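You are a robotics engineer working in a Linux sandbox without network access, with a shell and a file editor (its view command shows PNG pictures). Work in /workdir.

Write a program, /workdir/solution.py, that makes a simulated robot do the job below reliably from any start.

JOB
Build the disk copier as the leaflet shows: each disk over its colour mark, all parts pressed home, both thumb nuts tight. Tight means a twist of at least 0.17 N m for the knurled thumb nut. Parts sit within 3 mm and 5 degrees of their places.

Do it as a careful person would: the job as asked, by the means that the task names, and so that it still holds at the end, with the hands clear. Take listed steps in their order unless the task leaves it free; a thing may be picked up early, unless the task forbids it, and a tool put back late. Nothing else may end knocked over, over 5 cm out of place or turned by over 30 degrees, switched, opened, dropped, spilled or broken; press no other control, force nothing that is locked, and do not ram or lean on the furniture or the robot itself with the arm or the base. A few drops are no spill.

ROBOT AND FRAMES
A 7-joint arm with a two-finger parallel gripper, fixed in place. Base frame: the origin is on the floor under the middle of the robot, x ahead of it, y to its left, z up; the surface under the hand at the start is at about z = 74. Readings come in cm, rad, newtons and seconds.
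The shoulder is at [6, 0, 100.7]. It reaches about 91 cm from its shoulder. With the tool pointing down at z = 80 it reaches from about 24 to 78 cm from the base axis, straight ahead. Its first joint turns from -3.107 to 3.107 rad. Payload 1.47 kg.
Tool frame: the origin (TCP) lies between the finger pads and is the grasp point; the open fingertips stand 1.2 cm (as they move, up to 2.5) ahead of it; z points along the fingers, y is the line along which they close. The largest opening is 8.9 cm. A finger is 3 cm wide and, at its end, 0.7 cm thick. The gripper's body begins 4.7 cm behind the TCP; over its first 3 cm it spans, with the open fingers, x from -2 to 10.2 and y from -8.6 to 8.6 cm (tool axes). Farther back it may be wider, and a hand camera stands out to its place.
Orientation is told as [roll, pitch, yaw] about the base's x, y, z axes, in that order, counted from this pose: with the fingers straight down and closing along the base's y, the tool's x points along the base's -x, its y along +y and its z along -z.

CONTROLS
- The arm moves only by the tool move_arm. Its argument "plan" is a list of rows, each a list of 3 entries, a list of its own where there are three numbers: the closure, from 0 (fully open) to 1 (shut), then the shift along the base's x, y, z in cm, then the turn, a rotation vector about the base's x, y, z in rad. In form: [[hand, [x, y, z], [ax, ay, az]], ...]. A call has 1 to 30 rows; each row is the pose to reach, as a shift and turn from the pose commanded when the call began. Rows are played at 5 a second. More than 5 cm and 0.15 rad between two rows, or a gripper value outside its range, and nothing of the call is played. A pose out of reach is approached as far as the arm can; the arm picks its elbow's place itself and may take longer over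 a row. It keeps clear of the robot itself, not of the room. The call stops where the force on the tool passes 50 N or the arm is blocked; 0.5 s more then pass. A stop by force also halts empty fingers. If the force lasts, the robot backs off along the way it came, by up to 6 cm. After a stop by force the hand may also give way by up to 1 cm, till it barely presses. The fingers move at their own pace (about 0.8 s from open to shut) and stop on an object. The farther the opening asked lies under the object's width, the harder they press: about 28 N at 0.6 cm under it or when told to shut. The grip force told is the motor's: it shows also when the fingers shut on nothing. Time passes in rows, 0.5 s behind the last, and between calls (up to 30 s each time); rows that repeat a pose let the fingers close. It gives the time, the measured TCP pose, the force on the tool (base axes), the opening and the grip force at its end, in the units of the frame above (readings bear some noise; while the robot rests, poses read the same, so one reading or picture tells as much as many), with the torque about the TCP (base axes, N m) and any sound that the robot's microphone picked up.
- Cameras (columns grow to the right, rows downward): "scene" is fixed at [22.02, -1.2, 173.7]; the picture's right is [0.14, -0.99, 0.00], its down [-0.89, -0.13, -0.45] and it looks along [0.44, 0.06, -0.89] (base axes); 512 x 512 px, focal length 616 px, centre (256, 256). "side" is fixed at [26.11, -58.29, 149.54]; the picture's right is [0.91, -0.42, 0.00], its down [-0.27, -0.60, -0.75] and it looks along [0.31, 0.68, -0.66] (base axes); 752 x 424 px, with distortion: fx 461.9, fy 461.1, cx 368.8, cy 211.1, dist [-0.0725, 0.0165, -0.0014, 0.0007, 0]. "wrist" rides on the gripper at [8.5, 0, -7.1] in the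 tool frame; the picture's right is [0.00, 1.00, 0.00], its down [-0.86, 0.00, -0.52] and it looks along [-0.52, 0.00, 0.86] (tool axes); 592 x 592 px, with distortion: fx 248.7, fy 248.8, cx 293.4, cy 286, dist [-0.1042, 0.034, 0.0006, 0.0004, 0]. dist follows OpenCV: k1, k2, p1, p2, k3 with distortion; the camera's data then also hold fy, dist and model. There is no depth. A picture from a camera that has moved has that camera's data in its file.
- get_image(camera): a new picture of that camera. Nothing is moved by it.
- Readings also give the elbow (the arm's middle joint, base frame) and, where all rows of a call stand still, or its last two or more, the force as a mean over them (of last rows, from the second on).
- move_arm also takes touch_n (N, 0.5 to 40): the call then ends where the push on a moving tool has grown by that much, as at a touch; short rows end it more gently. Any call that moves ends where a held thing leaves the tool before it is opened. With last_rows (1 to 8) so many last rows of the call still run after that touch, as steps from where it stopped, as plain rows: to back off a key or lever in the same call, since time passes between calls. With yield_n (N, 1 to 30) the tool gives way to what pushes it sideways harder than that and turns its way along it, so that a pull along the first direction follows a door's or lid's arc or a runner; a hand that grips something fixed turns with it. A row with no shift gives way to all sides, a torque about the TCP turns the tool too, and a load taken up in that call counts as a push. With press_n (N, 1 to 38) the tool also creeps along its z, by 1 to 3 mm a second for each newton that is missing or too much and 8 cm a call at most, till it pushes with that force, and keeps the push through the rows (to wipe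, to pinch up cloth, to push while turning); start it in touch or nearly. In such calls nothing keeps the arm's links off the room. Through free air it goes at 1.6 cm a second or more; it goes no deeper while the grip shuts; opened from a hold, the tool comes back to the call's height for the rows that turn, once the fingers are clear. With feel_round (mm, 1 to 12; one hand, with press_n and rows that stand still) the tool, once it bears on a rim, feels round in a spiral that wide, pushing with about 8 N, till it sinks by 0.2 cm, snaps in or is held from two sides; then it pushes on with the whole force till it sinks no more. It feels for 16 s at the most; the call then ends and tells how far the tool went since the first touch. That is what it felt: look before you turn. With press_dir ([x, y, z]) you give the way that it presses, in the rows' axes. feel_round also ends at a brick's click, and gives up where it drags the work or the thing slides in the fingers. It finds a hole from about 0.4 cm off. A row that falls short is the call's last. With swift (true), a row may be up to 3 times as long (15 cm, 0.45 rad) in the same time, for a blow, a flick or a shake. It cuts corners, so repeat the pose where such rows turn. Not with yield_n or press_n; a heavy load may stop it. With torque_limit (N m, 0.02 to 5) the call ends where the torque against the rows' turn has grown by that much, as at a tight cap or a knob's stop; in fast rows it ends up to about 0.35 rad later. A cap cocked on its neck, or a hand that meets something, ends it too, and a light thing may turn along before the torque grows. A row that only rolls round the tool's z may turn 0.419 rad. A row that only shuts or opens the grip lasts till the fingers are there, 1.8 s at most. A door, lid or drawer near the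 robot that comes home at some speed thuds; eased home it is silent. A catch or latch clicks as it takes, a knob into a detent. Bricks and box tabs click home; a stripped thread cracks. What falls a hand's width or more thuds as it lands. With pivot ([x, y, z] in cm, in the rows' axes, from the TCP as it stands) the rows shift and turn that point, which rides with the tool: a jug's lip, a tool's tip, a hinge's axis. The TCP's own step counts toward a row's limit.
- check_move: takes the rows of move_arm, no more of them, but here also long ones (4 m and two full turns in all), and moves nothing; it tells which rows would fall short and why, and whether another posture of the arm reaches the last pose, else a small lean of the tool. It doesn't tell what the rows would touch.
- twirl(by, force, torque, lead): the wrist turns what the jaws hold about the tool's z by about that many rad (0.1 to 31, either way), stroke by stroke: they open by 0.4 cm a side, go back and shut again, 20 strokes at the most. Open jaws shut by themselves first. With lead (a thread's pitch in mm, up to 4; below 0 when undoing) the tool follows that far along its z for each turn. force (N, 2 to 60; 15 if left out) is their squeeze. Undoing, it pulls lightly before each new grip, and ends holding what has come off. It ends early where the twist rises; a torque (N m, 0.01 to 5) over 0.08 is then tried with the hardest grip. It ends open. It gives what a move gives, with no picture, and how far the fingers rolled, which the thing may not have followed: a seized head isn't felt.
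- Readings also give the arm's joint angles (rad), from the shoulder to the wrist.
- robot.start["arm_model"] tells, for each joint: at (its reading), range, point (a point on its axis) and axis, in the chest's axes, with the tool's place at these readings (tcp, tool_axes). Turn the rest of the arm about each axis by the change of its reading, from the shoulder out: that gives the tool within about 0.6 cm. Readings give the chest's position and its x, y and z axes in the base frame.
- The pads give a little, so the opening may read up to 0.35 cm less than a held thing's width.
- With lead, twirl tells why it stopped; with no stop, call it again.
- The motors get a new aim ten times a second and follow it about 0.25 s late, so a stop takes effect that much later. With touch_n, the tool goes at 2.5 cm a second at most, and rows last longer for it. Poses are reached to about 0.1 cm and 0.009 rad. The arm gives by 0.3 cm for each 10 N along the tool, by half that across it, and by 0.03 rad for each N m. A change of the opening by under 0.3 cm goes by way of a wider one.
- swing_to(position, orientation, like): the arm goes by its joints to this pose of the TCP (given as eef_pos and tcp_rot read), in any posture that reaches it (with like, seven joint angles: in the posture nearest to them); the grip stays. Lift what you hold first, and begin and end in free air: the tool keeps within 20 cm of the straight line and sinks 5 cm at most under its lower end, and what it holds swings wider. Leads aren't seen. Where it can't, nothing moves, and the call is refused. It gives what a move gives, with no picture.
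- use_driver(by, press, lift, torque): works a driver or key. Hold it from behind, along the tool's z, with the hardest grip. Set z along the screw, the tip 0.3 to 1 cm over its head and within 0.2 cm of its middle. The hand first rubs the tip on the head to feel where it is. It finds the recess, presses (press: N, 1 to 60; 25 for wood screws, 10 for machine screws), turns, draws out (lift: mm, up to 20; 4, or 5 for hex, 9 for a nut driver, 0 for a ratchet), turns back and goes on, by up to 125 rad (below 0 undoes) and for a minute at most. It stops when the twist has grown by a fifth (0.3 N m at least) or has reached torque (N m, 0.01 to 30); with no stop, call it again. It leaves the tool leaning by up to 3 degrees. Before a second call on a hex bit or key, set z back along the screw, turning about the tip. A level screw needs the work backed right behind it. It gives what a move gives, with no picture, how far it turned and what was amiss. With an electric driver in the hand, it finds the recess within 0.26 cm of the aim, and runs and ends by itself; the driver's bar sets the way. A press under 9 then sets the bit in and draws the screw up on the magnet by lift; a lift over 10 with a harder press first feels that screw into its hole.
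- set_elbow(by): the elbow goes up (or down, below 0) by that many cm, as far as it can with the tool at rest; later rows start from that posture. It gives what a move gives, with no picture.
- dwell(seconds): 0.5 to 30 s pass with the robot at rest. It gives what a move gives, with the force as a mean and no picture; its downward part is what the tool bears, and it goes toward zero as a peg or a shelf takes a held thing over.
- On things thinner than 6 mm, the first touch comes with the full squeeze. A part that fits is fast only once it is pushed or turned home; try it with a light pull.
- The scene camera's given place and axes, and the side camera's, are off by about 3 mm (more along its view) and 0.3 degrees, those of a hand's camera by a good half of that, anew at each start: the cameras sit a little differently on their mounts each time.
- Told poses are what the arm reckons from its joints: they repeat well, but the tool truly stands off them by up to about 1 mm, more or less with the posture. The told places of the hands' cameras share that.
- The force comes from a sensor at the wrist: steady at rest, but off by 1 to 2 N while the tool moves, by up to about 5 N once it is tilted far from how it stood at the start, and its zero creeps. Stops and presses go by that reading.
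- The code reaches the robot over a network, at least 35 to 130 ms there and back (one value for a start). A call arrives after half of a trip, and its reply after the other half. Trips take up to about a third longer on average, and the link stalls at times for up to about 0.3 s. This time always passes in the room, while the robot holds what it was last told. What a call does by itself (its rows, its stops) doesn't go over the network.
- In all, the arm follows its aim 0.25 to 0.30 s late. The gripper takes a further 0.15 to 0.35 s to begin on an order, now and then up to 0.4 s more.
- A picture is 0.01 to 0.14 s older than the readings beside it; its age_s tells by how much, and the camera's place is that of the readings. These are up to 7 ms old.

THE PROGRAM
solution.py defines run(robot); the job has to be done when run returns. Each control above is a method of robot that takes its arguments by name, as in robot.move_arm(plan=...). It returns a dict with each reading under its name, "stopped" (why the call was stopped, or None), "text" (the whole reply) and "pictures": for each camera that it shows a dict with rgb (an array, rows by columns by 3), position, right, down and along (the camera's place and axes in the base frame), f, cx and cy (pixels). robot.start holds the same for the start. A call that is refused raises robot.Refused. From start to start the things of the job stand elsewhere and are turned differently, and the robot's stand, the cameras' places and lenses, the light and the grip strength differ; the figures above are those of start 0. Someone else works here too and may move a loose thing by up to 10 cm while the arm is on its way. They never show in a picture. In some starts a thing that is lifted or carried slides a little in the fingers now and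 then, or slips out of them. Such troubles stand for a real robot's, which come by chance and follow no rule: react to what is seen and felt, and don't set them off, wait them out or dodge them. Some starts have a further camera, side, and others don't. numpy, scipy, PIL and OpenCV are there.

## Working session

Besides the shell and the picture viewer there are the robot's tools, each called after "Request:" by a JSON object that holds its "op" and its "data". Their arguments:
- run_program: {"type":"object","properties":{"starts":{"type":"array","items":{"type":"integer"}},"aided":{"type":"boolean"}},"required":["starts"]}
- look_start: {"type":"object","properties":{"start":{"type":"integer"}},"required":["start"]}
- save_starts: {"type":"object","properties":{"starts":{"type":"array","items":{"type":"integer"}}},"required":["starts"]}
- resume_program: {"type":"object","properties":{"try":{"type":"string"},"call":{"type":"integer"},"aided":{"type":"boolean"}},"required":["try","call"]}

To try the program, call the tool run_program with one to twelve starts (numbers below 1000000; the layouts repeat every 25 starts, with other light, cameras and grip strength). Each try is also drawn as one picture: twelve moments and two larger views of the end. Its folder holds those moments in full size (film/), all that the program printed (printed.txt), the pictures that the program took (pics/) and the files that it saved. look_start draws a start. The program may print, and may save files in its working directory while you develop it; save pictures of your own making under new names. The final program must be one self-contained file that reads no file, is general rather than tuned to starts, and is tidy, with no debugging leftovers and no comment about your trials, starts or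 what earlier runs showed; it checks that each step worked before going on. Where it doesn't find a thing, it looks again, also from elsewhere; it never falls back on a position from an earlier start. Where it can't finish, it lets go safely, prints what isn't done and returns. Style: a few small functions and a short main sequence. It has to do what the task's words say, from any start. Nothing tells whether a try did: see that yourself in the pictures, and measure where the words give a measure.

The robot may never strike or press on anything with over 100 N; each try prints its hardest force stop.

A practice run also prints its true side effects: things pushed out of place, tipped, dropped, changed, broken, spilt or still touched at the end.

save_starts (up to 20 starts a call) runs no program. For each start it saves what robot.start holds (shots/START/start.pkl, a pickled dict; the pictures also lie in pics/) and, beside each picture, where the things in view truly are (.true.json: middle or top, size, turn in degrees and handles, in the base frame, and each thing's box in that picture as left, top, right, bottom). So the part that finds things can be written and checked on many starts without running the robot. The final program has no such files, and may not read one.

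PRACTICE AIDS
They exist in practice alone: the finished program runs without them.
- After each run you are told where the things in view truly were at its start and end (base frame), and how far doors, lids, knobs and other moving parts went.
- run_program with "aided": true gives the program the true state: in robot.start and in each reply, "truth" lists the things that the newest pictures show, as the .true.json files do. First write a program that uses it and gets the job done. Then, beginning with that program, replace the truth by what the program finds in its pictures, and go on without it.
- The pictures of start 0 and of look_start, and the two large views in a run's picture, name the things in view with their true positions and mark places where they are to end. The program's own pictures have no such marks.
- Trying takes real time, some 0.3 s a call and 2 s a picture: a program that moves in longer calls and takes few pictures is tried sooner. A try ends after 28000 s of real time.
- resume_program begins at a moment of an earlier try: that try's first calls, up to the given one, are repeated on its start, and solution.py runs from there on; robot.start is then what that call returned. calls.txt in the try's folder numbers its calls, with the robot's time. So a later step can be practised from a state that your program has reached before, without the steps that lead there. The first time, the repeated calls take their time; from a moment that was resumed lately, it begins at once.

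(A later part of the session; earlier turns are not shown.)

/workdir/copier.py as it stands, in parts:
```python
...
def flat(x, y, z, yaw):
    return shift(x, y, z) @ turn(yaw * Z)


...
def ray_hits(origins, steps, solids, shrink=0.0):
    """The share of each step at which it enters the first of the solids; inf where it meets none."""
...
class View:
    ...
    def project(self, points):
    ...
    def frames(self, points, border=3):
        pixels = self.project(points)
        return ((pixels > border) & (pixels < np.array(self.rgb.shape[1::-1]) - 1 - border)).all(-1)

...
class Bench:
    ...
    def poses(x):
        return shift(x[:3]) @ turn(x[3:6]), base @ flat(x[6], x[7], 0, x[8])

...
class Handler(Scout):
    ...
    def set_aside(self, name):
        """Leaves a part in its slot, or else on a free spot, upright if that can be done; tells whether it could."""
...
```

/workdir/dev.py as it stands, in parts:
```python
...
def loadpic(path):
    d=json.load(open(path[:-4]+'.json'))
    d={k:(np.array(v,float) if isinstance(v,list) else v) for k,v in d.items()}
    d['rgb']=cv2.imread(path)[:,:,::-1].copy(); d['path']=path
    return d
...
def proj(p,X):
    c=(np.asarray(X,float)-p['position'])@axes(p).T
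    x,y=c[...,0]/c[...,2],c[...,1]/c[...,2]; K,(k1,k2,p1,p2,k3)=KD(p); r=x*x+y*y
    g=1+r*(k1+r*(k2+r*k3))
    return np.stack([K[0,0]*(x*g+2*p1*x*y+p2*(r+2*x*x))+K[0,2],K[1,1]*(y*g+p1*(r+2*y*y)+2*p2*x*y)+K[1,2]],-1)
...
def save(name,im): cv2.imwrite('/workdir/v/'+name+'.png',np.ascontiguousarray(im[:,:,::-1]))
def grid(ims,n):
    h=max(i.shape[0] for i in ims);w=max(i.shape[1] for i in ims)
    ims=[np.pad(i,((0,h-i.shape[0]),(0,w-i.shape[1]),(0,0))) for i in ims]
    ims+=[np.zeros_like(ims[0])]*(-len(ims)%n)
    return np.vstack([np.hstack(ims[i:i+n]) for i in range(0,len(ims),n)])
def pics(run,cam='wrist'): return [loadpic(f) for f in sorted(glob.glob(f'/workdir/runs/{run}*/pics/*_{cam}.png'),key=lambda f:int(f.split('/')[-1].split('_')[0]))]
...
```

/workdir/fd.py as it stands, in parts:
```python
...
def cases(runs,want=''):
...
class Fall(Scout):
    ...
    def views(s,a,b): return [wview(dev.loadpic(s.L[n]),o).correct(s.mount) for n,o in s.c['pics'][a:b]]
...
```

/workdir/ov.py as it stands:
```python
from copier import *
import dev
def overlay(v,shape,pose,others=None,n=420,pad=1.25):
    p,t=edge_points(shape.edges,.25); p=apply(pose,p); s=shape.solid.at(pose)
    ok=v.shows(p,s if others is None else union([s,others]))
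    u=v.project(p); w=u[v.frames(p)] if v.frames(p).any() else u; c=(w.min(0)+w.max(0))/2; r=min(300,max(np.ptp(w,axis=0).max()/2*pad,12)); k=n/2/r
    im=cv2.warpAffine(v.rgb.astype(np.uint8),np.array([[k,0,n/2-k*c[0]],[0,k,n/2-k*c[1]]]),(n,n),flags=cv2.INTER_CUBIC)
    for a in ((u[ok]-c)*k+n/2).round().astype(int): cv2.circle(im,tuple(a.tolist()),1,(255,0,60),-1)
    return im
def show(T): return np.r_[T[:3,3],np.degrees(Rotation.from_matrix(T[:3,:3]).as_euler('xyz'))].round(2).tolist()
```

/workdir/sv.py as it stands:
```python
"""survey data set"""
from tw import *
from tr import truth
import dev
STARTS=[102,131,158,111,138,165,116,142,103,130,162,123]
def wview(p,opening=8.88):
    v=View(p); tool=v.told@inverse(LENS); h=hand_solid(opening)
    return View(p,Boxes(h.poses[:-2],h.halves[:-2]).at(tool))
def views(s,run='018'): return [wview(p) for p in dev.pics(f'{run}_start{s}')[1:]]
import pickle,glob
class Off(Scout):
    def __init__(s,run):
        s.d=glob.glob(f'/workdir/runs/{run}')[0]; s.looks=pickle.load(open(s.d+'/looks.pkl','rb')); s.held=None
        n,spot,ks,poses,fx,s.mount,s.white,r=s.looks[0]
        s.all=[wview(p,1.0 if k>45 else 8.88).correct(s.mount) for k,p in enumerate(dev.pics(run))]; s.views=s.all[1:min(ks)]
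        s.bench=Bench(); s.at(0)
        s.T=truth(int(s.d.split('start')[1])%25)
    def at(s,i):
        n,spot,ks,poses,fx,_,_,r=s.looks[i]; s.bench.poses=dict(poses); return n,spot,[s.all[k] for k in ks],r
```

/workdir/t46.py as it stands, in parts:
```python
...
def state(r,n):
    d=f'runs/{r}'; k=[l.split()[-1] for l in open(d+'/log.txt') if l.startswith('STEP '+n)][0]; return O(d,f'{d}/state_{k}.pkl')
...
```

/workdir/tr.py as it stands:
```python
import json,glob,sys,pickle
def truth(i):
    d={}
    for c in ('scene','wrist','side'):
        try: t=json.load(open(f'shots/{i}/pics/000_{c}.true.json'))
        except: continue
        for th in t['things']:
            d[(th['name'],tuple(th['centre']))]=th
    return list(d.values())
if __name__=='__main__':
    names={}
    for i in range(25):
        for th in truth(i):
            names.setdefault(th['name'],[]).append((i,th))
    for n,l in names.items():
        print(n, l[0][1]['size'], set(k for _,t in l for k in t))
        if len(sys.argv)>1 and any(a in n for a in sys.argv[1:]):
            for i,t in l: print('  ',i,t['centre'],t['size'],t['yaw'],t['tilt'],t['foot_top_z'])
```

View /workdir/runs/032_start810/film.png

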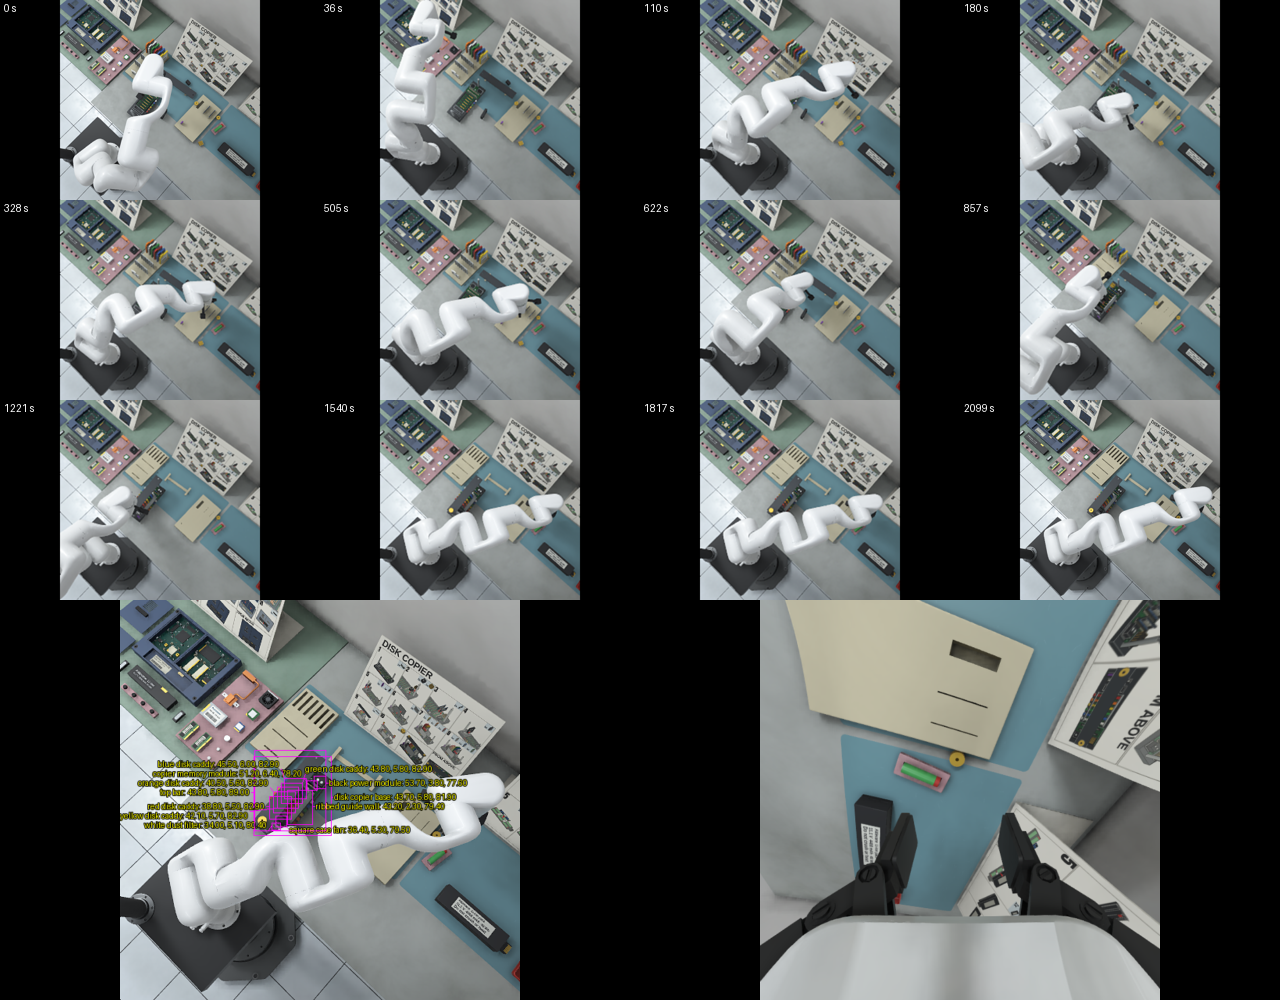

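```bash
cd /workdir && grep -a "^AT\|nut" runs/027_start510/log.txt | head -40; grep -a "^AT" runs/023_start335/log.txt; cat tw.py | head -30
```

```text
locate left nut [ 46.8 -35.6  75. ] 4 1.01 [45.64, -35.39, 75.11, -132.01, 90.0, -144.75] cpu 19.5
locate left nut [ 63.3 -18.   76.4] 4 2.29 [63.22, -17.99, 75.8, 0.0, -0.0, -24.93] cpu 20.9
locate right nut [ 65.7 -33.5  74.7] 4 2.28 [65.82, -33.64, 73.99, -0.0, -0.0, -87.0] cpu 20.0
AT tray [57.29, -24.58, 74.0, 0.03, -0.02, -91.11]
AT rack [62.28, 22.6, 74.0, 0.07, 0.04, -90.03]
AT top bar [65.37, -0.96, 75.21, -0.01, 0.03, 94.9] T [0.03, -0.04, -0.01] yaw 0.1 tilt 0
AT bar rests [65.37, -0.92, 75.21, -0.0, 0.01, 94.97]
AT base [43.77, 5.78, 74.0, -0.02, 0.03, 4.28] T [-0.07, 0.02, -0.05] yaw -0.3 tilt 0
AT first leaflet [78.96, -5.72, 74.0, 0.0, 0.0, -87.55]
AT second leaflet [79.53, -59.75, 74.0, 0.0, 0.0, -88.27]
AT third leaflet [74.28, 69.59, 74.0, 0.0, 0.0, -90.31]
AT battery [53.69, -56.43, 74.0, 0.0, 0.0, -89.51]
AT cell holder [61.04, -37.83, 74.0, 0.0, 0.0, 76.98]
AT fan [44.73, -7.8, 73.98, -0.0, 0.01, 102.33] T [-0.03, 0.0, 0.02] yaw -0.3 tilt 0
AT power module [69.86, -5.07, 75.08, -1.6, 90.0, -10.49] T [-0.05, 0.01, 0.02] yaw 17.5 tilt 90
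AT heat sink [46.72, -35.62, 73.98, -0.0, -0.0, -116.98] T [-0.02, 0.02, 0.02] yaw -0.0 tilt 0
AT left nut [63.22, -17.99, 75.8, 0.0, -0.0, -24.93]
AT right nut [65.82, -33.64, 73.99, -0.0, -0.0, -87.0]
locate left nut [ 46.8 -35.6  74.9] 4 1.18 [47.15, -35.88, 74.93, -14.48, 3.13, 33.18] cpu 17.7
locate left nut [ 63.1 -18.   76.5] 4 2.26 [63.23, -17.99, 75.8, 0.0, -0.0, 169.95] cpu 16.5
locate right nut [ 65.8 -33.8  74.5] 4 2.28 [65.82, -33.64, 73.99, 0.0, 0.0, -51.95] cpu 20.1
STEP left nut call 605
PLAN left nut 1.99 2.4 [0.0, 0.0, 2.75, 0.0, 0.0, -30.0] 0 cpu 0.1
refit left nut [-0.03, 0.06, -0.0, -0.0, 0.0, -0.01] 0.85 61
refit left nut [0.04, -0.06, 0.0, 0.0, 0.0, 0.02] 0.84 61
refit left nut [-0.01, 0.01, 0.0, -0.0, 0.0, 0.02] 0.78 122
refit left nut [-0.01, 0.0, 0.01, -0.01, -0.01, 0.0] 0.93 61
STEP right nut call 651
PLAN right nut inf 0 None None cpu 0.0
ASIDE right nut
PLAN right nut 5.48 2.4 [0.69, -0.4, 2.75, -0.0, 0.0, -30.0] 97 cpu 10.1
refit right nut [-0.0, -0.02, -0.0, 0.0, -0.0, -0.01] 0.84 56
refit right nut [0.05, 0.01, 0.0, 0.0, 0.0, 0.0] 0.9 45
refit right nut [-0.01, -0.0, 0.0, 0.0, 0.0, -0.0] 0.83 101
refit right nut [-0.05, -0.01, -0.0, 0.0, 0.0, 0.25] 0.93 61
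PLAN right nut 1.97 2.4 [0.0, 0.0, 2.75, 0.0, 0.0, 165.0] 0 cpu 0.1
refit right nut [0.06, -0.03, -0.0, -0.0, -0.0, -0.02] 0.89 61
refit right nut [-0.05, 0.03, 0.0, 0.0, -0.0, 0.01] 0.89 61
refit right nut [0.01, -0.01, 0.0, 0.0, -0.0, 0.01] 0.84 122
PLAN right nut inf 0 None None cpu 0.0
AT tray [57.28, -24.51, 74.0, 0.05, 0.02, -91.2]
AT rack [62.31, 22.64, 74.0, 0.04, 0.03, -90.03]
AT top bar [65.36, -0.94, 75.22, -0.03, 0.03, 94.79] T [0.04, -0.07, -0.02] yaw 0.2 tilt 0
AT bar rests [65.19, -0.66, 75.22, -0.0, 0.02, 95.06]
AT base [43.77, 5.84, 74.0, 0.01, -0.03, 4.11] T [-0.07, -0.04, -0.05] yaw -0.1 tilt 0
AT first leaflet [78.81, -5.58, 74.0, 0.0, 0.0, -87.82]
AT second leaflet [79.3, -59.5, 74.0, 0.0, 0.0, -88.89]
AT third leaflet [74.08, 69.77, 74.0, 0.0, 0.0, -90.42]
AT battery [53.34, -56.25, 74.0, 0.0, 0.0, -90.11]
AT cell holder [61.09, -37.83, 74.0, 0.0, 0.0, 75.5]
AT fan [44.7, -7.74, 73.97, 0.0, 0.01, -77.94] T [0.0, -0.06, 0.03] yaw -0.1 tilt 0
AT power module [69.87, -5.0, 75.09, 69.14, 90.0, 60.23] T [-0.06, -0.06, 0.01] yaw -53.2 tilt 90
AT heat sink [46.71, -35.54, 73.99, -0.0, 0.0, 152.29] T [-0.01, -0.06, 0.01] yaw -89.3 tilt 0
AT left nut [63.22, -17.91, 75.8, 0.0, -0.0, 103.4]
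AT right nut [65.83, -33.59, 74.01, 0.0, -0.0, -21.78]
"""bench from truth"""
from copier import *
D=np.radians
def bench_from(things):
    b=Bench(); P=b.poses; by={}
    for t in things: by.setdefault(t['name'],[]).append(t)
    def up(t): return flat(*t['centre'][:2],t['foot_top_z'][0],D(t['yaw']))
    P['base']=up(by['disk copier base'][0]); P['top bar']=up(by['top bar'][0])
    w=[up(t) for t in by['ribbed guide wall']]; w.sort(key=lambda T:-(T[:3,1]@T[:3,3]))
    P['rack']=w[0]@shift(0,0.2,0)@inverse(SLOTS['back wall'][1])
    m=[up(t) for t in by['copier memory module']]; m.sort(key=lambda T:(T[:3,0]@T[:3,3]))
    P['tray']=m[0]@inverse(SLOTS['inner memory'][1])
    for n,(h,s) in SLOTS.items(): b.put(n,P[h]@s,h)
    for c,s in zip('orange white green red blue yellow'.split(),DISK_SLOTS): b.put(c+' disk',P['rack']@s,'rack')
    for n,k in (('fan','square case fan'),('heat sink','gold heat sink'),('power module','black power module')):
        if k not in by: continue
        t=by[k][0]; P[n]=up(t)
        if t['tilt']>20:
            h=t['foot_top_z'][1]-t['foot_top_z'][0]
            P[n]=flat(*t['centre'],D(t['yaw']))@turn(PI/2*(X if abs(h-3)<.15 else Y))@shift(-middle_of(SHAPES[n]))
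    bar=P['top bar']; yaw=heading(P['rack'][:3,0])
    b.put('bar rests',bar); b.slots.update({n:(b.holders[n],inverse(P[b.holders[n]])@P[n]) for n in P if b.holders.get(n)}); b.slots['top bar']=('bar rests',np.eye(4))
    for n,x in zip(LEAFLETS,(0,59.5,-70)): b.put(n,flat(*bar[:2,3],74,yaw)@shift(x,8.5,0) if x==0 and 0 else b.middle()@shift(x,18 if x>=0 else 14,0))
    return b
```

View /workdir/runs/032_start800/film.png

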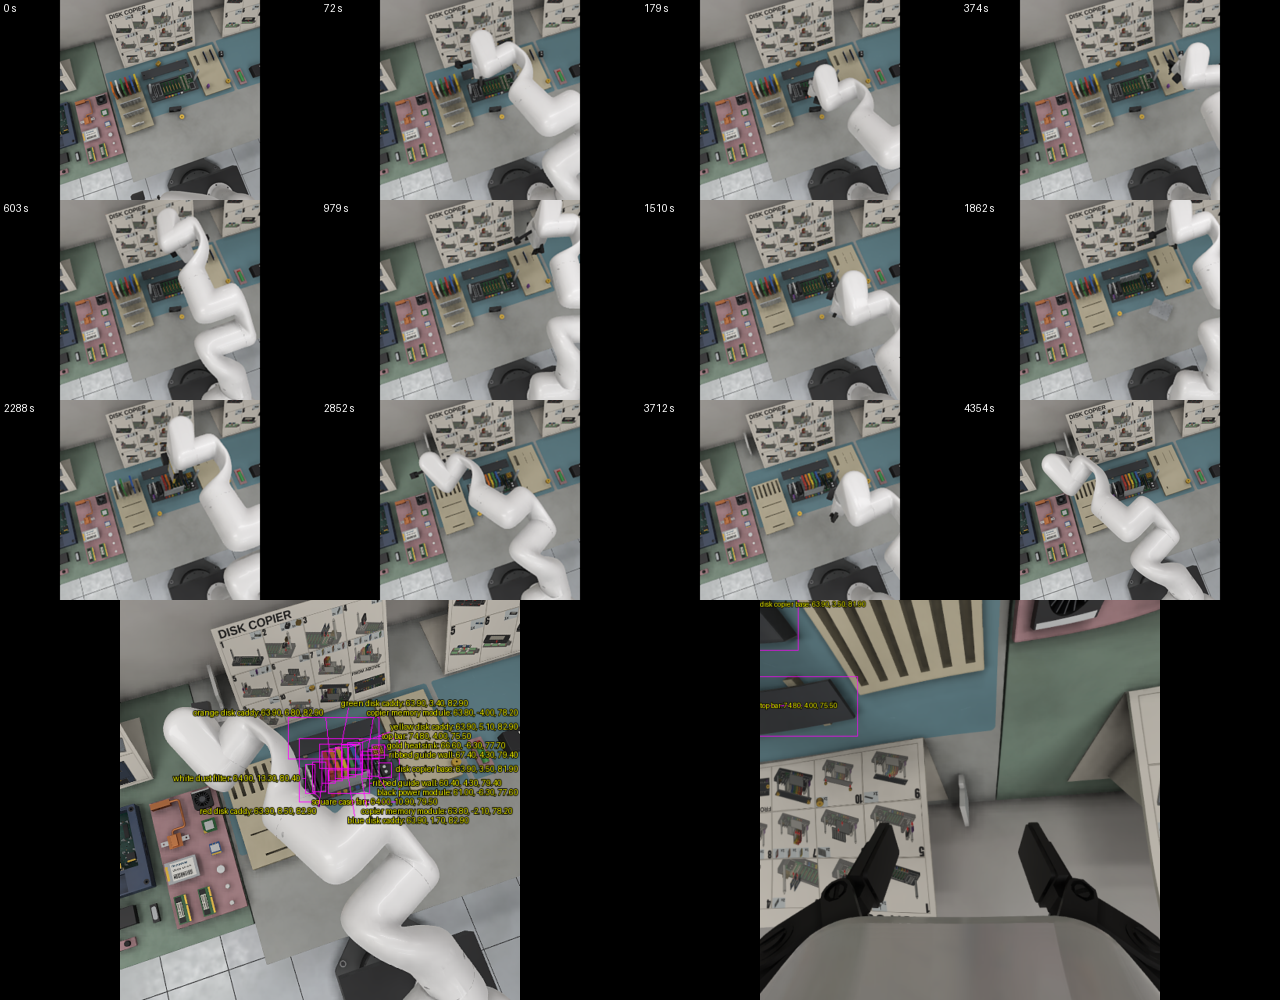

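```bash
cd /workdir && cat > t74.py <<'E'
from t46 import *
rng=np.random.default_rng(0)
for t in range(8):
    o=state('023_start335','right nut'); b=o.bench
    for n,s,a in (('cell holder',.3,.08),('tray',.05,.002),('right nut',.04,3)):
        b.poses[n]=b.poses[n]@flat(*rng.normal(size=2)*s,0,rng.normal()*a)
    t0=time.time(); print(t,o.set_aside('right nut'),round(time.time()-t0),flush=True)
E
timeout 250 python t74.py > t74.out 2>&1 &
cd /workdir && python - <<'E'
from sv import *
P=dev.pics('032_start818')
print(len(P))
c=np.array([71.6,-18.4,76.0])
l=[]
for k,p in enumerate(P):
    v=wview(p); d=np.linalg.norm(v.eye-c)
    if k>55 and v.frames(c[None],60)[0] and ray_hits(v.eye,(c-v.eye)[None],v.hand)[0]>1: l.append((k,round(d)))
print(l[:80])
out=[]
for k,d in l[:12]:
    v=wview(P[k]); u=v.project(c); r=250/d*7; kk=150/r
    im=cv2.warpAffine(v.rgb,np.array([[kk,0,150-kk*u[0]],[0,kk,150-kk*u[1]]]),(300,300),flags=cv2.INTER_CUBIC); cv2.putText(im,f'{k} {d}',(4,18),0,.6,(255,255,0),2); out.append(im)
dev.save('a',dev.grid(out,4))
E
```

```text
204
[(56, 28), (57, 24), (58, 22), (59, 23), (60, 19), (61, 24), (62, 27), (63, 24), (64, 21), (65, 28), (66, 31), (70, 61), (72, 20), (77, 45), (79, 32), (80, 24), (83, 28), (84, 28), (85, 25), (86, 22), (87, 22), (88, 19), (89, 24), (90, 26), (91, 28), (92, 27), (93, 36), (94, 36), (105, 54), (109, 45), (111, 32), (112, 24), (115, 28), (116, 28), (117, 25), (118, 22), (119, 22), (120, 19), (121, 24), (122, 26), (123, 25), (124, 22), (125, 31), (126, 33), (130, 61), (134, 44), (135, 21), (140, 45), (142, 32), (143, 24), (146, 28), (147, 28), (148, 25), (149, 22), (150, 22), (151, 19), (152, 24), (153, 26), (154, 24), (155, 22), (157, 34), (158, 32), (159, 28), (160, 36), (161, 39), (166, 62), (169, 61), (174, 45), (176,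 32), (177, 24), (180, 28), (181, 28), (182, 25), (183, 22), (184, 22), (185, 19), (186, 24), (187, 26), (188, 26), (189, 23)]
```

View /workdir/v/a.png

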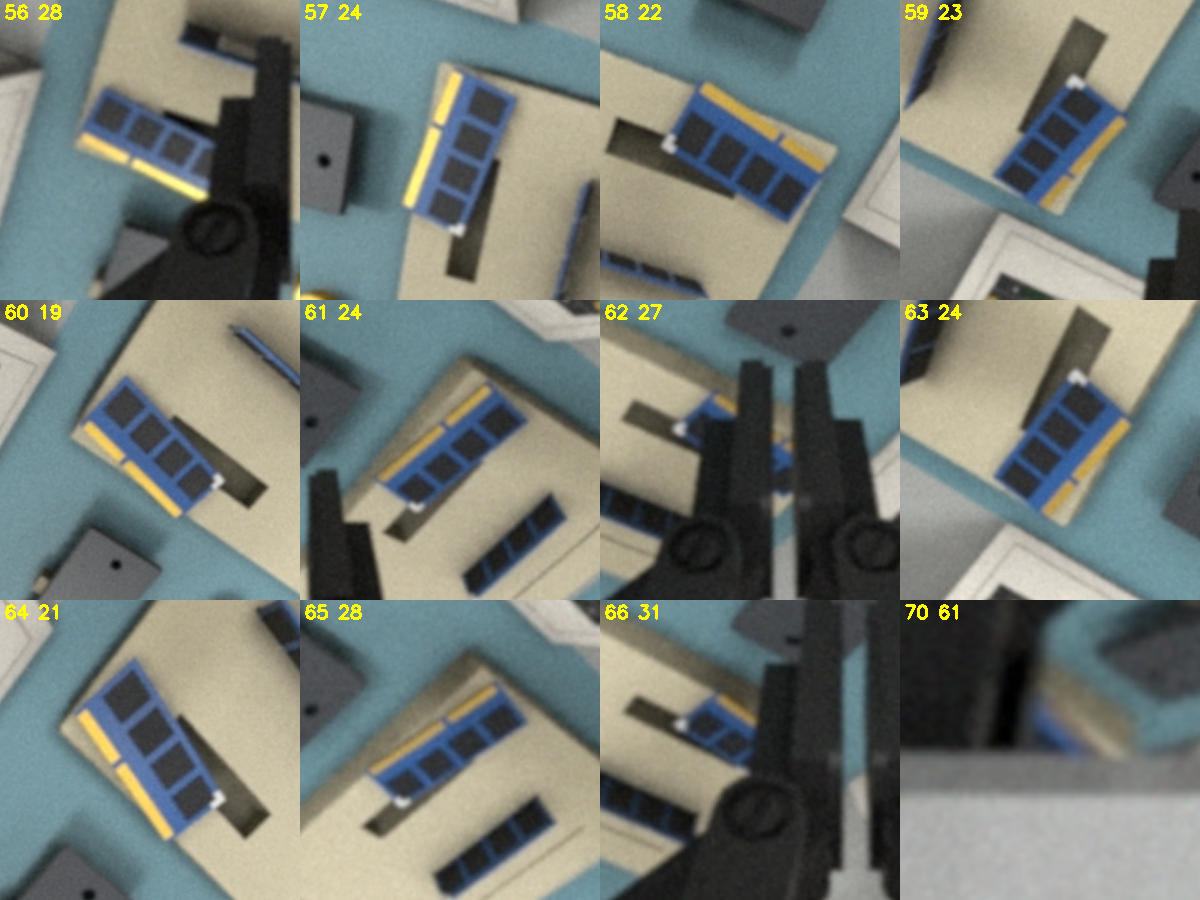

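```bash
cd /workdir && cat drops.py drops2.py; cat t74.out; python - <<'E'
from fd import *
for c in cases(THIN): print(c['run'],c['name'],c['call'],len(c['pics']),c['T'])
out=[]
for s in range(25):
    T=[t for t in truth(s) if 'memory' in t['name']]; c=np.mean([t['centre'] for t in T],0)
    f=glob.glob(f'shots/{s}/pics/*scene.png')[0]; p=dev.loadpic(f); u=dev.proj(p,c); kk=4
    im=cv2.warpAffine(p['rgb'],np.array([[kk,0,120-kk*u[0]],[0,kk,120-kk*u[1]]]),(240,240),flags=cv2.INTER_CUBIC); cv2.putText(im,f'{s}',(4,18),0,.6,(255,255,0),2); out.append(im)
dev.save('a',dev.grid(out,5))
E
```

```text
import sys; sys.path.insert(0,'/workdir')
from dx import *
import warnings; warnings.simplefilter('ignore')
class D(J):
    todrop=set()
    def pick(s,n,plan):
        J.pick(s,n,plan)
        if n in s.todrop:
            s.todrop.discard(n); a=s.arm; k=int(s.rng.integers(1,4)); c=1-(a.opening+0.5)/WIDEST
            rows=[[a.closure if i<k else c,[0,0,min(4.5*(i+1),18.0)],[0,0,0]] for i in range(7)]
            top=raised(s.linkage,a.aim,a.aim[2,3]+18)
            for r in rows: r[1][0],r[1][1]=[float(x) for x in (top-a.aim)[:2,3]*max(0,r[1][2]-9)/18]
            s.say('DROP',n,k); stopped=a.read(s.R.move_arm(plan=rows)); a.aim=a.pose; a.sure=False
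            s.R.move_arm(plan=[[1.0,[0,0,0],[0,0,0]]]*3); a.open(0); a.aim=a.pose
            raise Trouble('dev drop')
    def find_parts(s,views):
        if s.now in LOOSE: J.find_parts(s,views)
    def look_again(s,n):
        s.now=n; J.look_again(s,n); s.say('FOUND',n,show(s.bench.poses[n]),s.bench.holders[n],*s.true(n,s.bench.poses[n]))
def make(A,B,attempts=3):
  def main(R,say):
    n=start_no(); j=D(R); j.rng=np.random.default_rng(n+SEED); j.fresh(f'023_start{n}'); copier.ATTEMPTS=attempts
    plain,dropped=(A if n in (327,333,335,346) else B)
    j.todrop=set(dropped)
    for name in SEATS:
        if name in plain+dropped:
            try: j.install(name); say('RESULT',name,'ok'); print(name,'ok')
            except Trouble as t:
                say('RESULT',name,'FAILED'); print(name,'FAILED')
                try: j.let_go()
                except Trouble: pass
  return runner(main)
SEED=0
import sys; sys.path.insert(0,'/workdir')
from drops import *
class D2(D):
    topop=True; now=None
    def release(s,pose,holder=None):
        if s.held=='inner memory' and holder=='base' and s.topop:
            s.topop=False; o=s.arm.opening
            for w in (0.8,2.6,3.0,3.4):
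                s.arm.open(w)
                if s.arm.pops: break
            s.arm.open(0.8); s.arm.opening=o
        D.release(s,pose,holder)
    def tell_ends(s,n):
        s.say('ENDS',n,show(s.bench.poses[n])); D.tell_ends(s,n); s.say('ENDS ->',show(s.bench.poses[n]),*s.true(n,s.bench.poses[n]))
def make2(lists,seed,attempts=4):
  def main(R,say):
    n=start_no(); j=D2(R); j.rng=np.random.default_rng(n+seed); j.fresh(f'023_start{n}'); copier.ATTEMPTS=attempts
    plain,dropped=lists(n); j.todrop=set(dropped); j.undone=[k for k in SEATS if k in plain+dropped]
    while j.undone:
        name=j.undone[0]
        try: j.install(name); say('RESULT',name,'ok'); print(name,'ok'); j.find_popped()
        except Trouble as t:
            say('RESULT',name,'FAILED',t); print(name,'FAILED'); 
            if name in j.undone: j.undone.remove(name)
            try: j.let_go()
            except Trouble: pass
  return runner(main)
       right nut 5.4 [-0.25, 0.43, 2.75, 0.0, 0.0, -60.0] -> [58.48, -12.89, 74.0, 0.0, 0.0, 75.0] None
0 True 10
024_start326 outer memory 19 14 (array([ 69.305, -29.995,  76.3  ]), 3)
024_start326 inner memory 100 74 (array([ 69.3, -28.5,  76. ]), 90)
024_start326 fan 422 30 (array([ 42.803, -26.603,  74.7  ]), 90)
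024_start326 boot stick 588 18 (array([ 45.507, -22.796,  74.4  ]), 90)
024_start326 dust filter 719 48 (array([47.6  , 17.404, 75.605]), 110)
024_start326 back wall 1031 72 (array([57.197, 17.406, 78.799]), 1)
024_start326 front wall 1349 72 (array([62.1  , 17.897, 76.2  ]), 90)
024_start328 outer memory 21 14 (array([ 69.307, -24.995,  76.3  ]), 0)
024_start328 inner memory 101 14 (array([ 68.197, -24.703,  76.   ]), 90)
024_start328 fan 182 30 (array([ 59.603, -42.797,  75.303]), 90)
024_start328 boot stick 334 18 (array([ 54.297, -21.8  ,  76.2  ]), 90)
024_start328 dust filter 456 38 (array([47.896, 21.093, 75.702]), 111)
024_start328 back wall 641 72 (array([62.299, 21.402, 76.2  ]), 90)
024_start328 front wall 955 72 (array([62.299, 21.398, 76.205]), 90)
024_start343 outer memory 21 14 (array([ 69.101, -24.798,  76.3  ]), 1)
024_start343 inner memory 99 74 (array([ 68.594, -21.299,  76.005]), 90)
024_start343 fan 416 30 (array([59.6,  2.2, 77. ]), 0)
024_start343 boot stick 563 18 (array([ 54.499, -15.493,  74.4  ]), 90)
024_start343 dust filter 664 74 (array([47.807, 22.004, 75.695]), 112)
024_start343 back wall 983 74 (array([57.001, 22.603, 78.8  ]), 1)
024_start343 front wall 1305 72 (array([62.004, 23.293, 76.197]), 90)
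024_start348 outer memory 18 74 (array([ 67.504, -33.899,  76.298]), 0)
024_start348 inner memory 347 74 (array([ 67.306, -32.599,  76.   ]), 90)
024_start348 fan 679 30 (array([ 48.698, -11.008,  74.7  ]), 90)
024_start348 boot stick 849 18 (array([ 32.006, -25.   ,  74.4  ]), 90)
024_start348 dust filter 984 70 (array([51.3, 13.2, 78.9]), 14)
024_start348 back wall 1295 63 (array([61.904, 12.605, 76.207]), 90)
024_start348 front wall 1587 70 (array([61.899, 12.598, 76.206]), 90)
```

View /workdir/v/a.png

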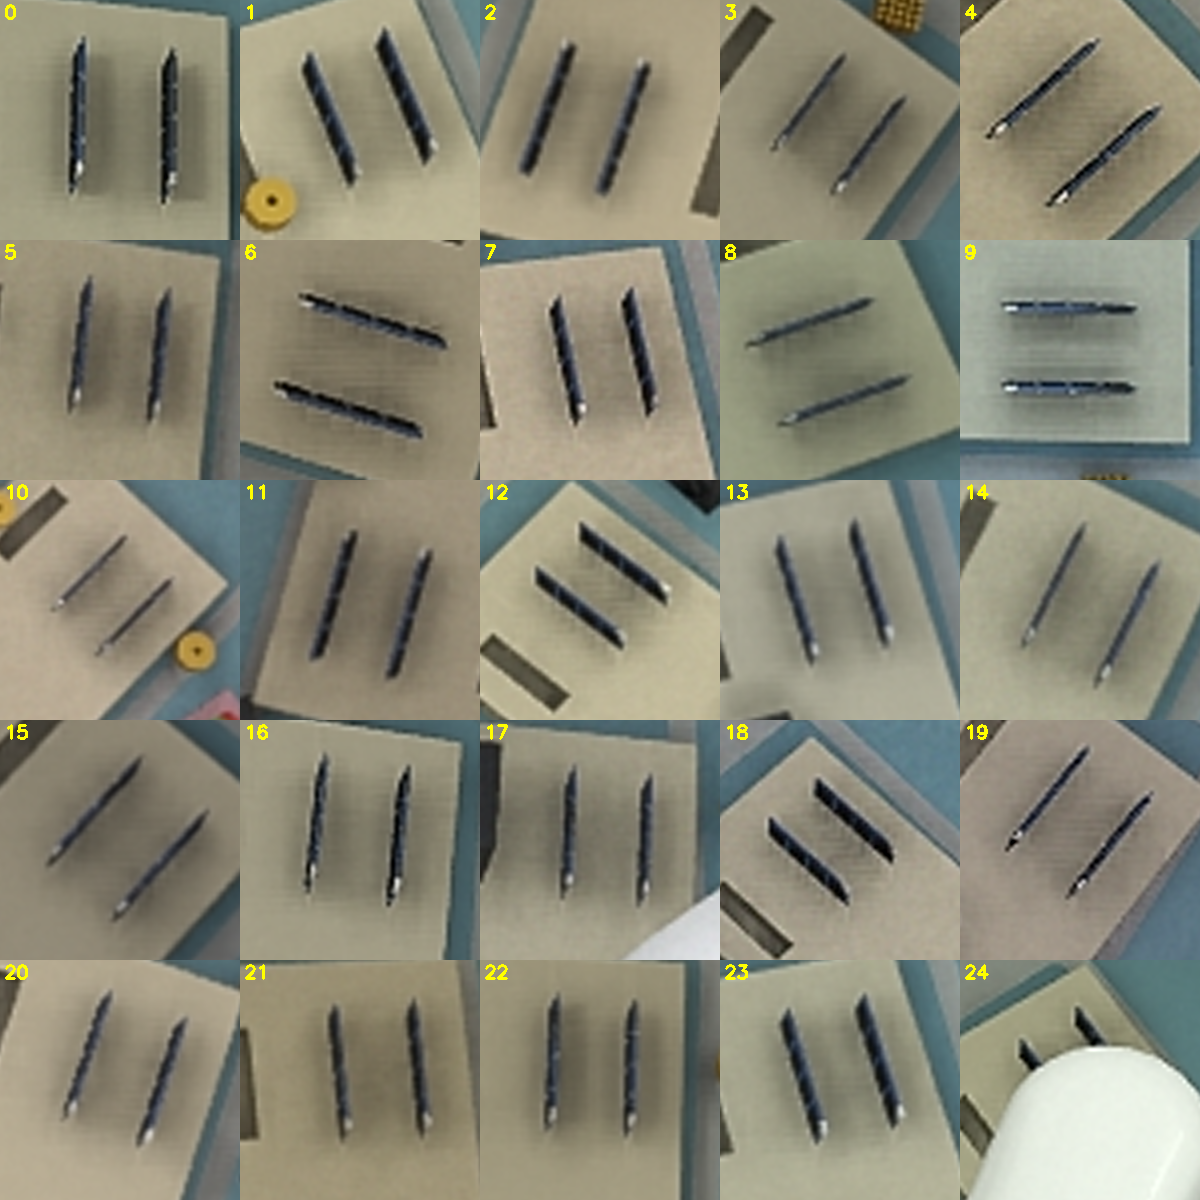

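```bash
cd /workdir && cat t74.out; python - <<'E'
from fd import *
print([ (t['name'],t['size']) for t in truth(0) if 'memory' in t['name'] or 'filter' in t['name']])
out=[]
for c in cases(THIN):
    if not ('filter' in c['name'] or 'inner' in c['name']): continue
    f=Fall(c); vs=f.views(0,22); p=c['T'][0]; l=[]
    for k,v in enumerate(vs):
        d=np.linalg.norm(v.eye-p)
        if v.frames(p[None],60)[0] and ray_hits(v.eye,(p-v.eye)[None],v.hand,-1.5)[0]>1: l.append((d,k))
    for d,k in sorted(l)[:3]:
        v=vs[k]; u=v.project(p); r=250/d*6.5; kk=100/r
        im=cv2.warpAffine(v.rgb,np.array([[kk,0,100-kk*u[0]],[0,kk,100-kk*u[1]]]),(200,200),flags=cv2.INTER_CUBIC); cv2.putText(im,f'{c["run"][-3:]} {k} {d:.0f}',(4,18),0,.6,(255,255,0),2); out.append(im)
dev.save('a',dev.grid(out,6))
E
grep -a -h -A12 "PLAN outer memory" runs/029_start605/log.txt | cut -c1-200 | head -40; grep -a -h "PLAN.*memory\|PLAN dust" runs/029*/log.txt runs/027*/log.txt | cut -c1-120
```

```text
       right nut 5.4 [-0.25, 0.43, 2.75, 0.0, 0.0, -60.0] -> [58.48, -12.89, 74.0, 0.0, 0.0, 75.0] None
0 True 10
       right nut 5.3 [0.25, 0.43, 2.95, 0.0, 0.0, -120.0] -> [44.99, -7.38, 74.0, 0.0, 0.0, 150.0] None
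1 True 11
       right nut 5.5 [-0.69, 0.4, 2.75, -0.0, 0.0, -30.0] -> [58.48, -12.92, 74.0, 0.0, 0.0, 60.0] None
2 True 15
[('white dust filter', [0.5, 6.2, 7.8]), ('copier memory module', [0.3, 6.8, 3.0]), ('copier memory module', [0.3, 6.8, 3.0])]
PLAN outer memory 6.24 6.8 [-0.46, 0.0, 3.91, 0.0, -22.5, 0.0] 0 cpu 1.5
  #192 move_arm {'n': 12, 'd': [12.05, -17.0, 11.03]} t 529.7 [69.42, -38.56, 94.32] F [0.1, 0.5, 0.7] M [-0.03, 0.03, 0.01] o 2.88 0.0
  #193 swing_to {} t 530.5 [69.42, -38.55, 94.33] F [0.0, 0.7, 0.4] M [-0.07, 0.02, 0.01] o 2.88 0.0 J [-0.428, 0.986, -0.035, 0.705, -0.337, 1.29, -1.951]
  #194 move_arm {'n': 3, 'd': [0.0, 0.0, 0.0]} t 532.3 [69.42, -38.55, 94.33] F [0.1, 0.7, 0.6] M [-0.07, 0.03, 0.01] o 7.56 0.0
  #195 pic wrist
refit tray [0.01, -0.08, 0.0, 0.0, 0.01, -0.12] 0.81 162
refit outer memory [-0.02, 0.03, -0.0, 0.0, -0.02, -0.0] 0.56 158 T [-0.07, 0.07, -0.01] yaw -0.0 tilt 1
  #196 move_arm {'n': 7, 'd': [-0.06, -0.0, -13.1]} t 534.6 [69.35, -38.59, 81.22] F [0.2, 0.2, 0.7] M [0.0, 0.05, 0.0] o 7.56 0.1
  #197 pic wrist
refit tray [-0.04, -0.02, -0.0, -0.01, 0.01, 0.02] 0.74 278
refit outer memory [-0.01, 0.01, -0.0, -0.0, -0.02, -0.0] 0.64 316 T [-0.07, 0.01, -0.0] yaw -0.0 tilt 1
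  #198 move_arm {'touch_n': 6, 'n': 5, 'd': [-0.0, 0.05, -2.5]} t 537.0 [69.37, -38.55, 78.7] F [0.1, 0.7, 0.5] M [-0.06, 0.03, 0.02] o 7.56 0.1
  #199 move_arm {'n': 3, 'd': [0.0, 0.0, 0.0]} t 538.8 [69.33, -38.53, 78.73] F [0.5, 0.4, 0.8] M [-0.05, -0.02, 0.02] o 6.8 27.5
PLAN outer memory 6.24 6.8 [-0.46, 0.0, 3.91, 0.0, -22.5, 0.0] 0 cpu 1.5
PLAN inner memory 4.72 6.8 [-0.5, 0.0, 3.41, 0.0, -7.5, 0.0] 0 cpu 0.8
PLAN dust filter 3.9 2.12 [-0.0, 0.0, 8.87, 0.0, -7.5, -180.0] 0 cpu 2.4
PLAN outer memory 4.81 6.8 [-1.08, 0.0, 3.59, 0.0, -7.5, 0.0] 0 cpu 0.8
PLAN inner memory 3.63 6.8 [-0.5, 0.0, 3.46, 0.0, 0.0, 0.0] 0 cpu 0.3
PLAN dust filter 3.9 2.12 [0.0, 0.0, 8.87, 0.0, -7.5, 0.0] 1 cpu 2.5
PLAN outer memory 4.81 6.8 [-1.08, 0.0, 3.59, 0.0, -7.5, 0.0] 0 cpu 1.1
PLAN inner memory 3.62 6.8 [-0.5, 0.0, 3.46, 0.0, 0.0, 0.0] 0 cpu 0.3
PLAN dust filter 3.9 2.12 [0.0, 0.0, 8.87, 0.0, -7.5, 0.0] 1 cpu 2.6
PLAN outer memory 4.81 6.8 [-1.08, 0.0, 3.59, 0.0, -7.5, 0.0] 0 cpu 1.0
PLAN inner memory 3.62 6.8 [-0.5, 0.0, 3.46, 0.0, 0.0, 0.0] 0 cpu 0.3
PLAN dust filter 4.8 2.12 [0.0, 0.0, 8.93, -0.0, -15.0, 180.0] 0 cpu 4.0
PLAN outer memory 4.81 6.8 [-1.08, 0.0, 3.59, 0.0, -7.5, 0.0] 0 cpu 0.7
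PLAN inner memory 3.62 6.8 [-0.5, 0.0, 3.46, 0.0, 0.0, 0.0] 0 cpu 0.4
PLAN dust filter 4.9 2.12 [0.0, 0.0, 8.87, 0.0, 7.5, -180.0] 1 cpu 3.6
PLAN outer memory 4.84 6.8 [-1.08, 0.0, 3.59, 0.0, -7.5, 0.0] 0 cpu 1.0
PLAN inner memory 3.96 6.8 [-0.5, 0.0, 3.46, 0.0, 0.0, 0.0] 0 cpu 0.5
PLAN dust filter 3.9 2.12 [-0.0, 0.0, 8.87, 0.0, -7.5, -180.0] 0 cpu 2.8
PLAN outer memory 4.81 6.8 [-1.08, 0.0, 3.59, 0.0, -7.5, 0.0] 0 cpu 1.4
PLAN inner memory 3.62 6.8 [-0.5, 0.0, 3.46, 0.0, 0.0, 0.0] 0 cpu 0.4
PLAN dust filter 3.9 2.12 [0.0, 0.0, 8.87, 0.0, -7.5, 0.0] 1 cpu 2.8
PLAN outer memory 4.81 6.8 [-1.08, 0.0, 3.59, 0.0, -7.5, 0.0] 0 cpu 1.1
PLAN inner memory 3.63 6.8 [-0.5, 0.0, 3.46, 0.0, 0.0, 0.0] 0 cpu 0.4
PLAN dust filter 3.9 2.12 [0.0, 0.0, 8.87, 0.0, -7.5, 0.0] 1 cpu 2.7
PLAN outer memory 5.37 6.8 [-1.08, 0.0, 3.59, 0.0, -7.5, 0.0] 0 cpu 0.6
PLAN inner memory 4.21 6.8 [-0.5, 0.0, 3.46, 0.0, 0.0, 0.0] 0 cpu 0.4
PLAN dust filter 3.9 2.12 [0.0, 0.0, 8.87, 0.0, -7.5, 0.0] 1 cpu 1.9
PLAN outer memory 4.81 6.8 [-1.08, 0.0, 3.59, 0.0, -7.5, 0.0] 0 cpu 0.6
PLAN inner memory 3.62 6.8 [-0.5, 0.0, 3.46, 0.0, 0.0, 0.0] 0 cpu 0.3
PLAN dust filter 3.9 2.12 [-0.0, 0.0, 8.87, 0.0, -7.5, -180.0] 0 cpu 2.5
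PLAN outer memory 6.23 6.8 [-0.46, 0.0, 3.91, 0.0, -22.5, 0.0] 0 cpu 1.4
PLAN inner memory 4.75 6.8 [-0.5, 0.0, 3.41, 0.0, -7.5, 0.0] 0 cpu 0.6
PLAN dust filter 4.32 2.12 [0.0, 0.0, 8.93, -0.0, -15.0, 180.0] 0 cpu 3.1
PLAN outer memory 4.82 6.8 [-1.08, 0.0, 3.59, 0.0, -7.5, 0.0] 0 cpu 0.7
PLAN inner memory 3.62 6.8 [-0.5, 0.0, 3.46, 0.0, 0.0, 0.0] 0 cpu 0.3
PLAN dust filter 3.9 2.12 [-0.0, 0.0, 8.87, 0.0, -7.5, -180.0] 0 cpu 1.9
PLAN outer memory 6.23 6.8 [-0.46, 0.0, 3.91, 0.0, -22.5, 0.0] 0 cpu 0.8
PLAN inner memory 4.71 6.8 [-0.5, 0.0, 3.41, 0.0, -7.5, 0.0] 0 cpu 0.6
PLAN dust filter 3.9 2.12 [-0.0, 0.0, 8.87, 0.0, -7.5, -180.0] 0 cpu 2.1
PLAN outer memory 7.25 0.3 [0.0, -1.55, 4.2, 0.0, -15.0, 90.0] 0 cpu 2.1
PLAN inner memory 5.77 0.3 [0.0, 0.0, 4.48, 0.0, 0.0, 90.0] 0 cpu 2.0
PLAN dust filter 3.9 2.12 [-0.0, 0.0, 8.87, 0.0, -7.5, -180.0] 0 cpu 1.6
PLAN outer memory 4.81 6.8 [-1.08, 0.0, 3.59, 0.0, -7.5, 0.0] 0 cpu 1.0
PLAN inner memory 3.62 6.8 [-0.5, 0.0, 3.46, 0.0, 0.0, 0.0] 0 cpu 0.4
PLAN dust filter 3.9 2.12 [-0.0, 0.0, 8.87, 0.0, -7.5, -180.0] 0 cpu 2.5
PLAN outer memory 4.81 6.8 [-1.08, 0.0, 3.59, 0.0, -7.5, 0.0] 0 cpu 0.5
PLAN inner memory 3.62 6.8 [-0.5, 0.0, 3.46, 0.0, 0.0, 0.0] 0 cpu 0.3
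PLAN dust filter 3.9 2.12 [-0.0, 0.0, 8.87, 0.0, -7.5, -180.0] 0 cpu 1.7
```

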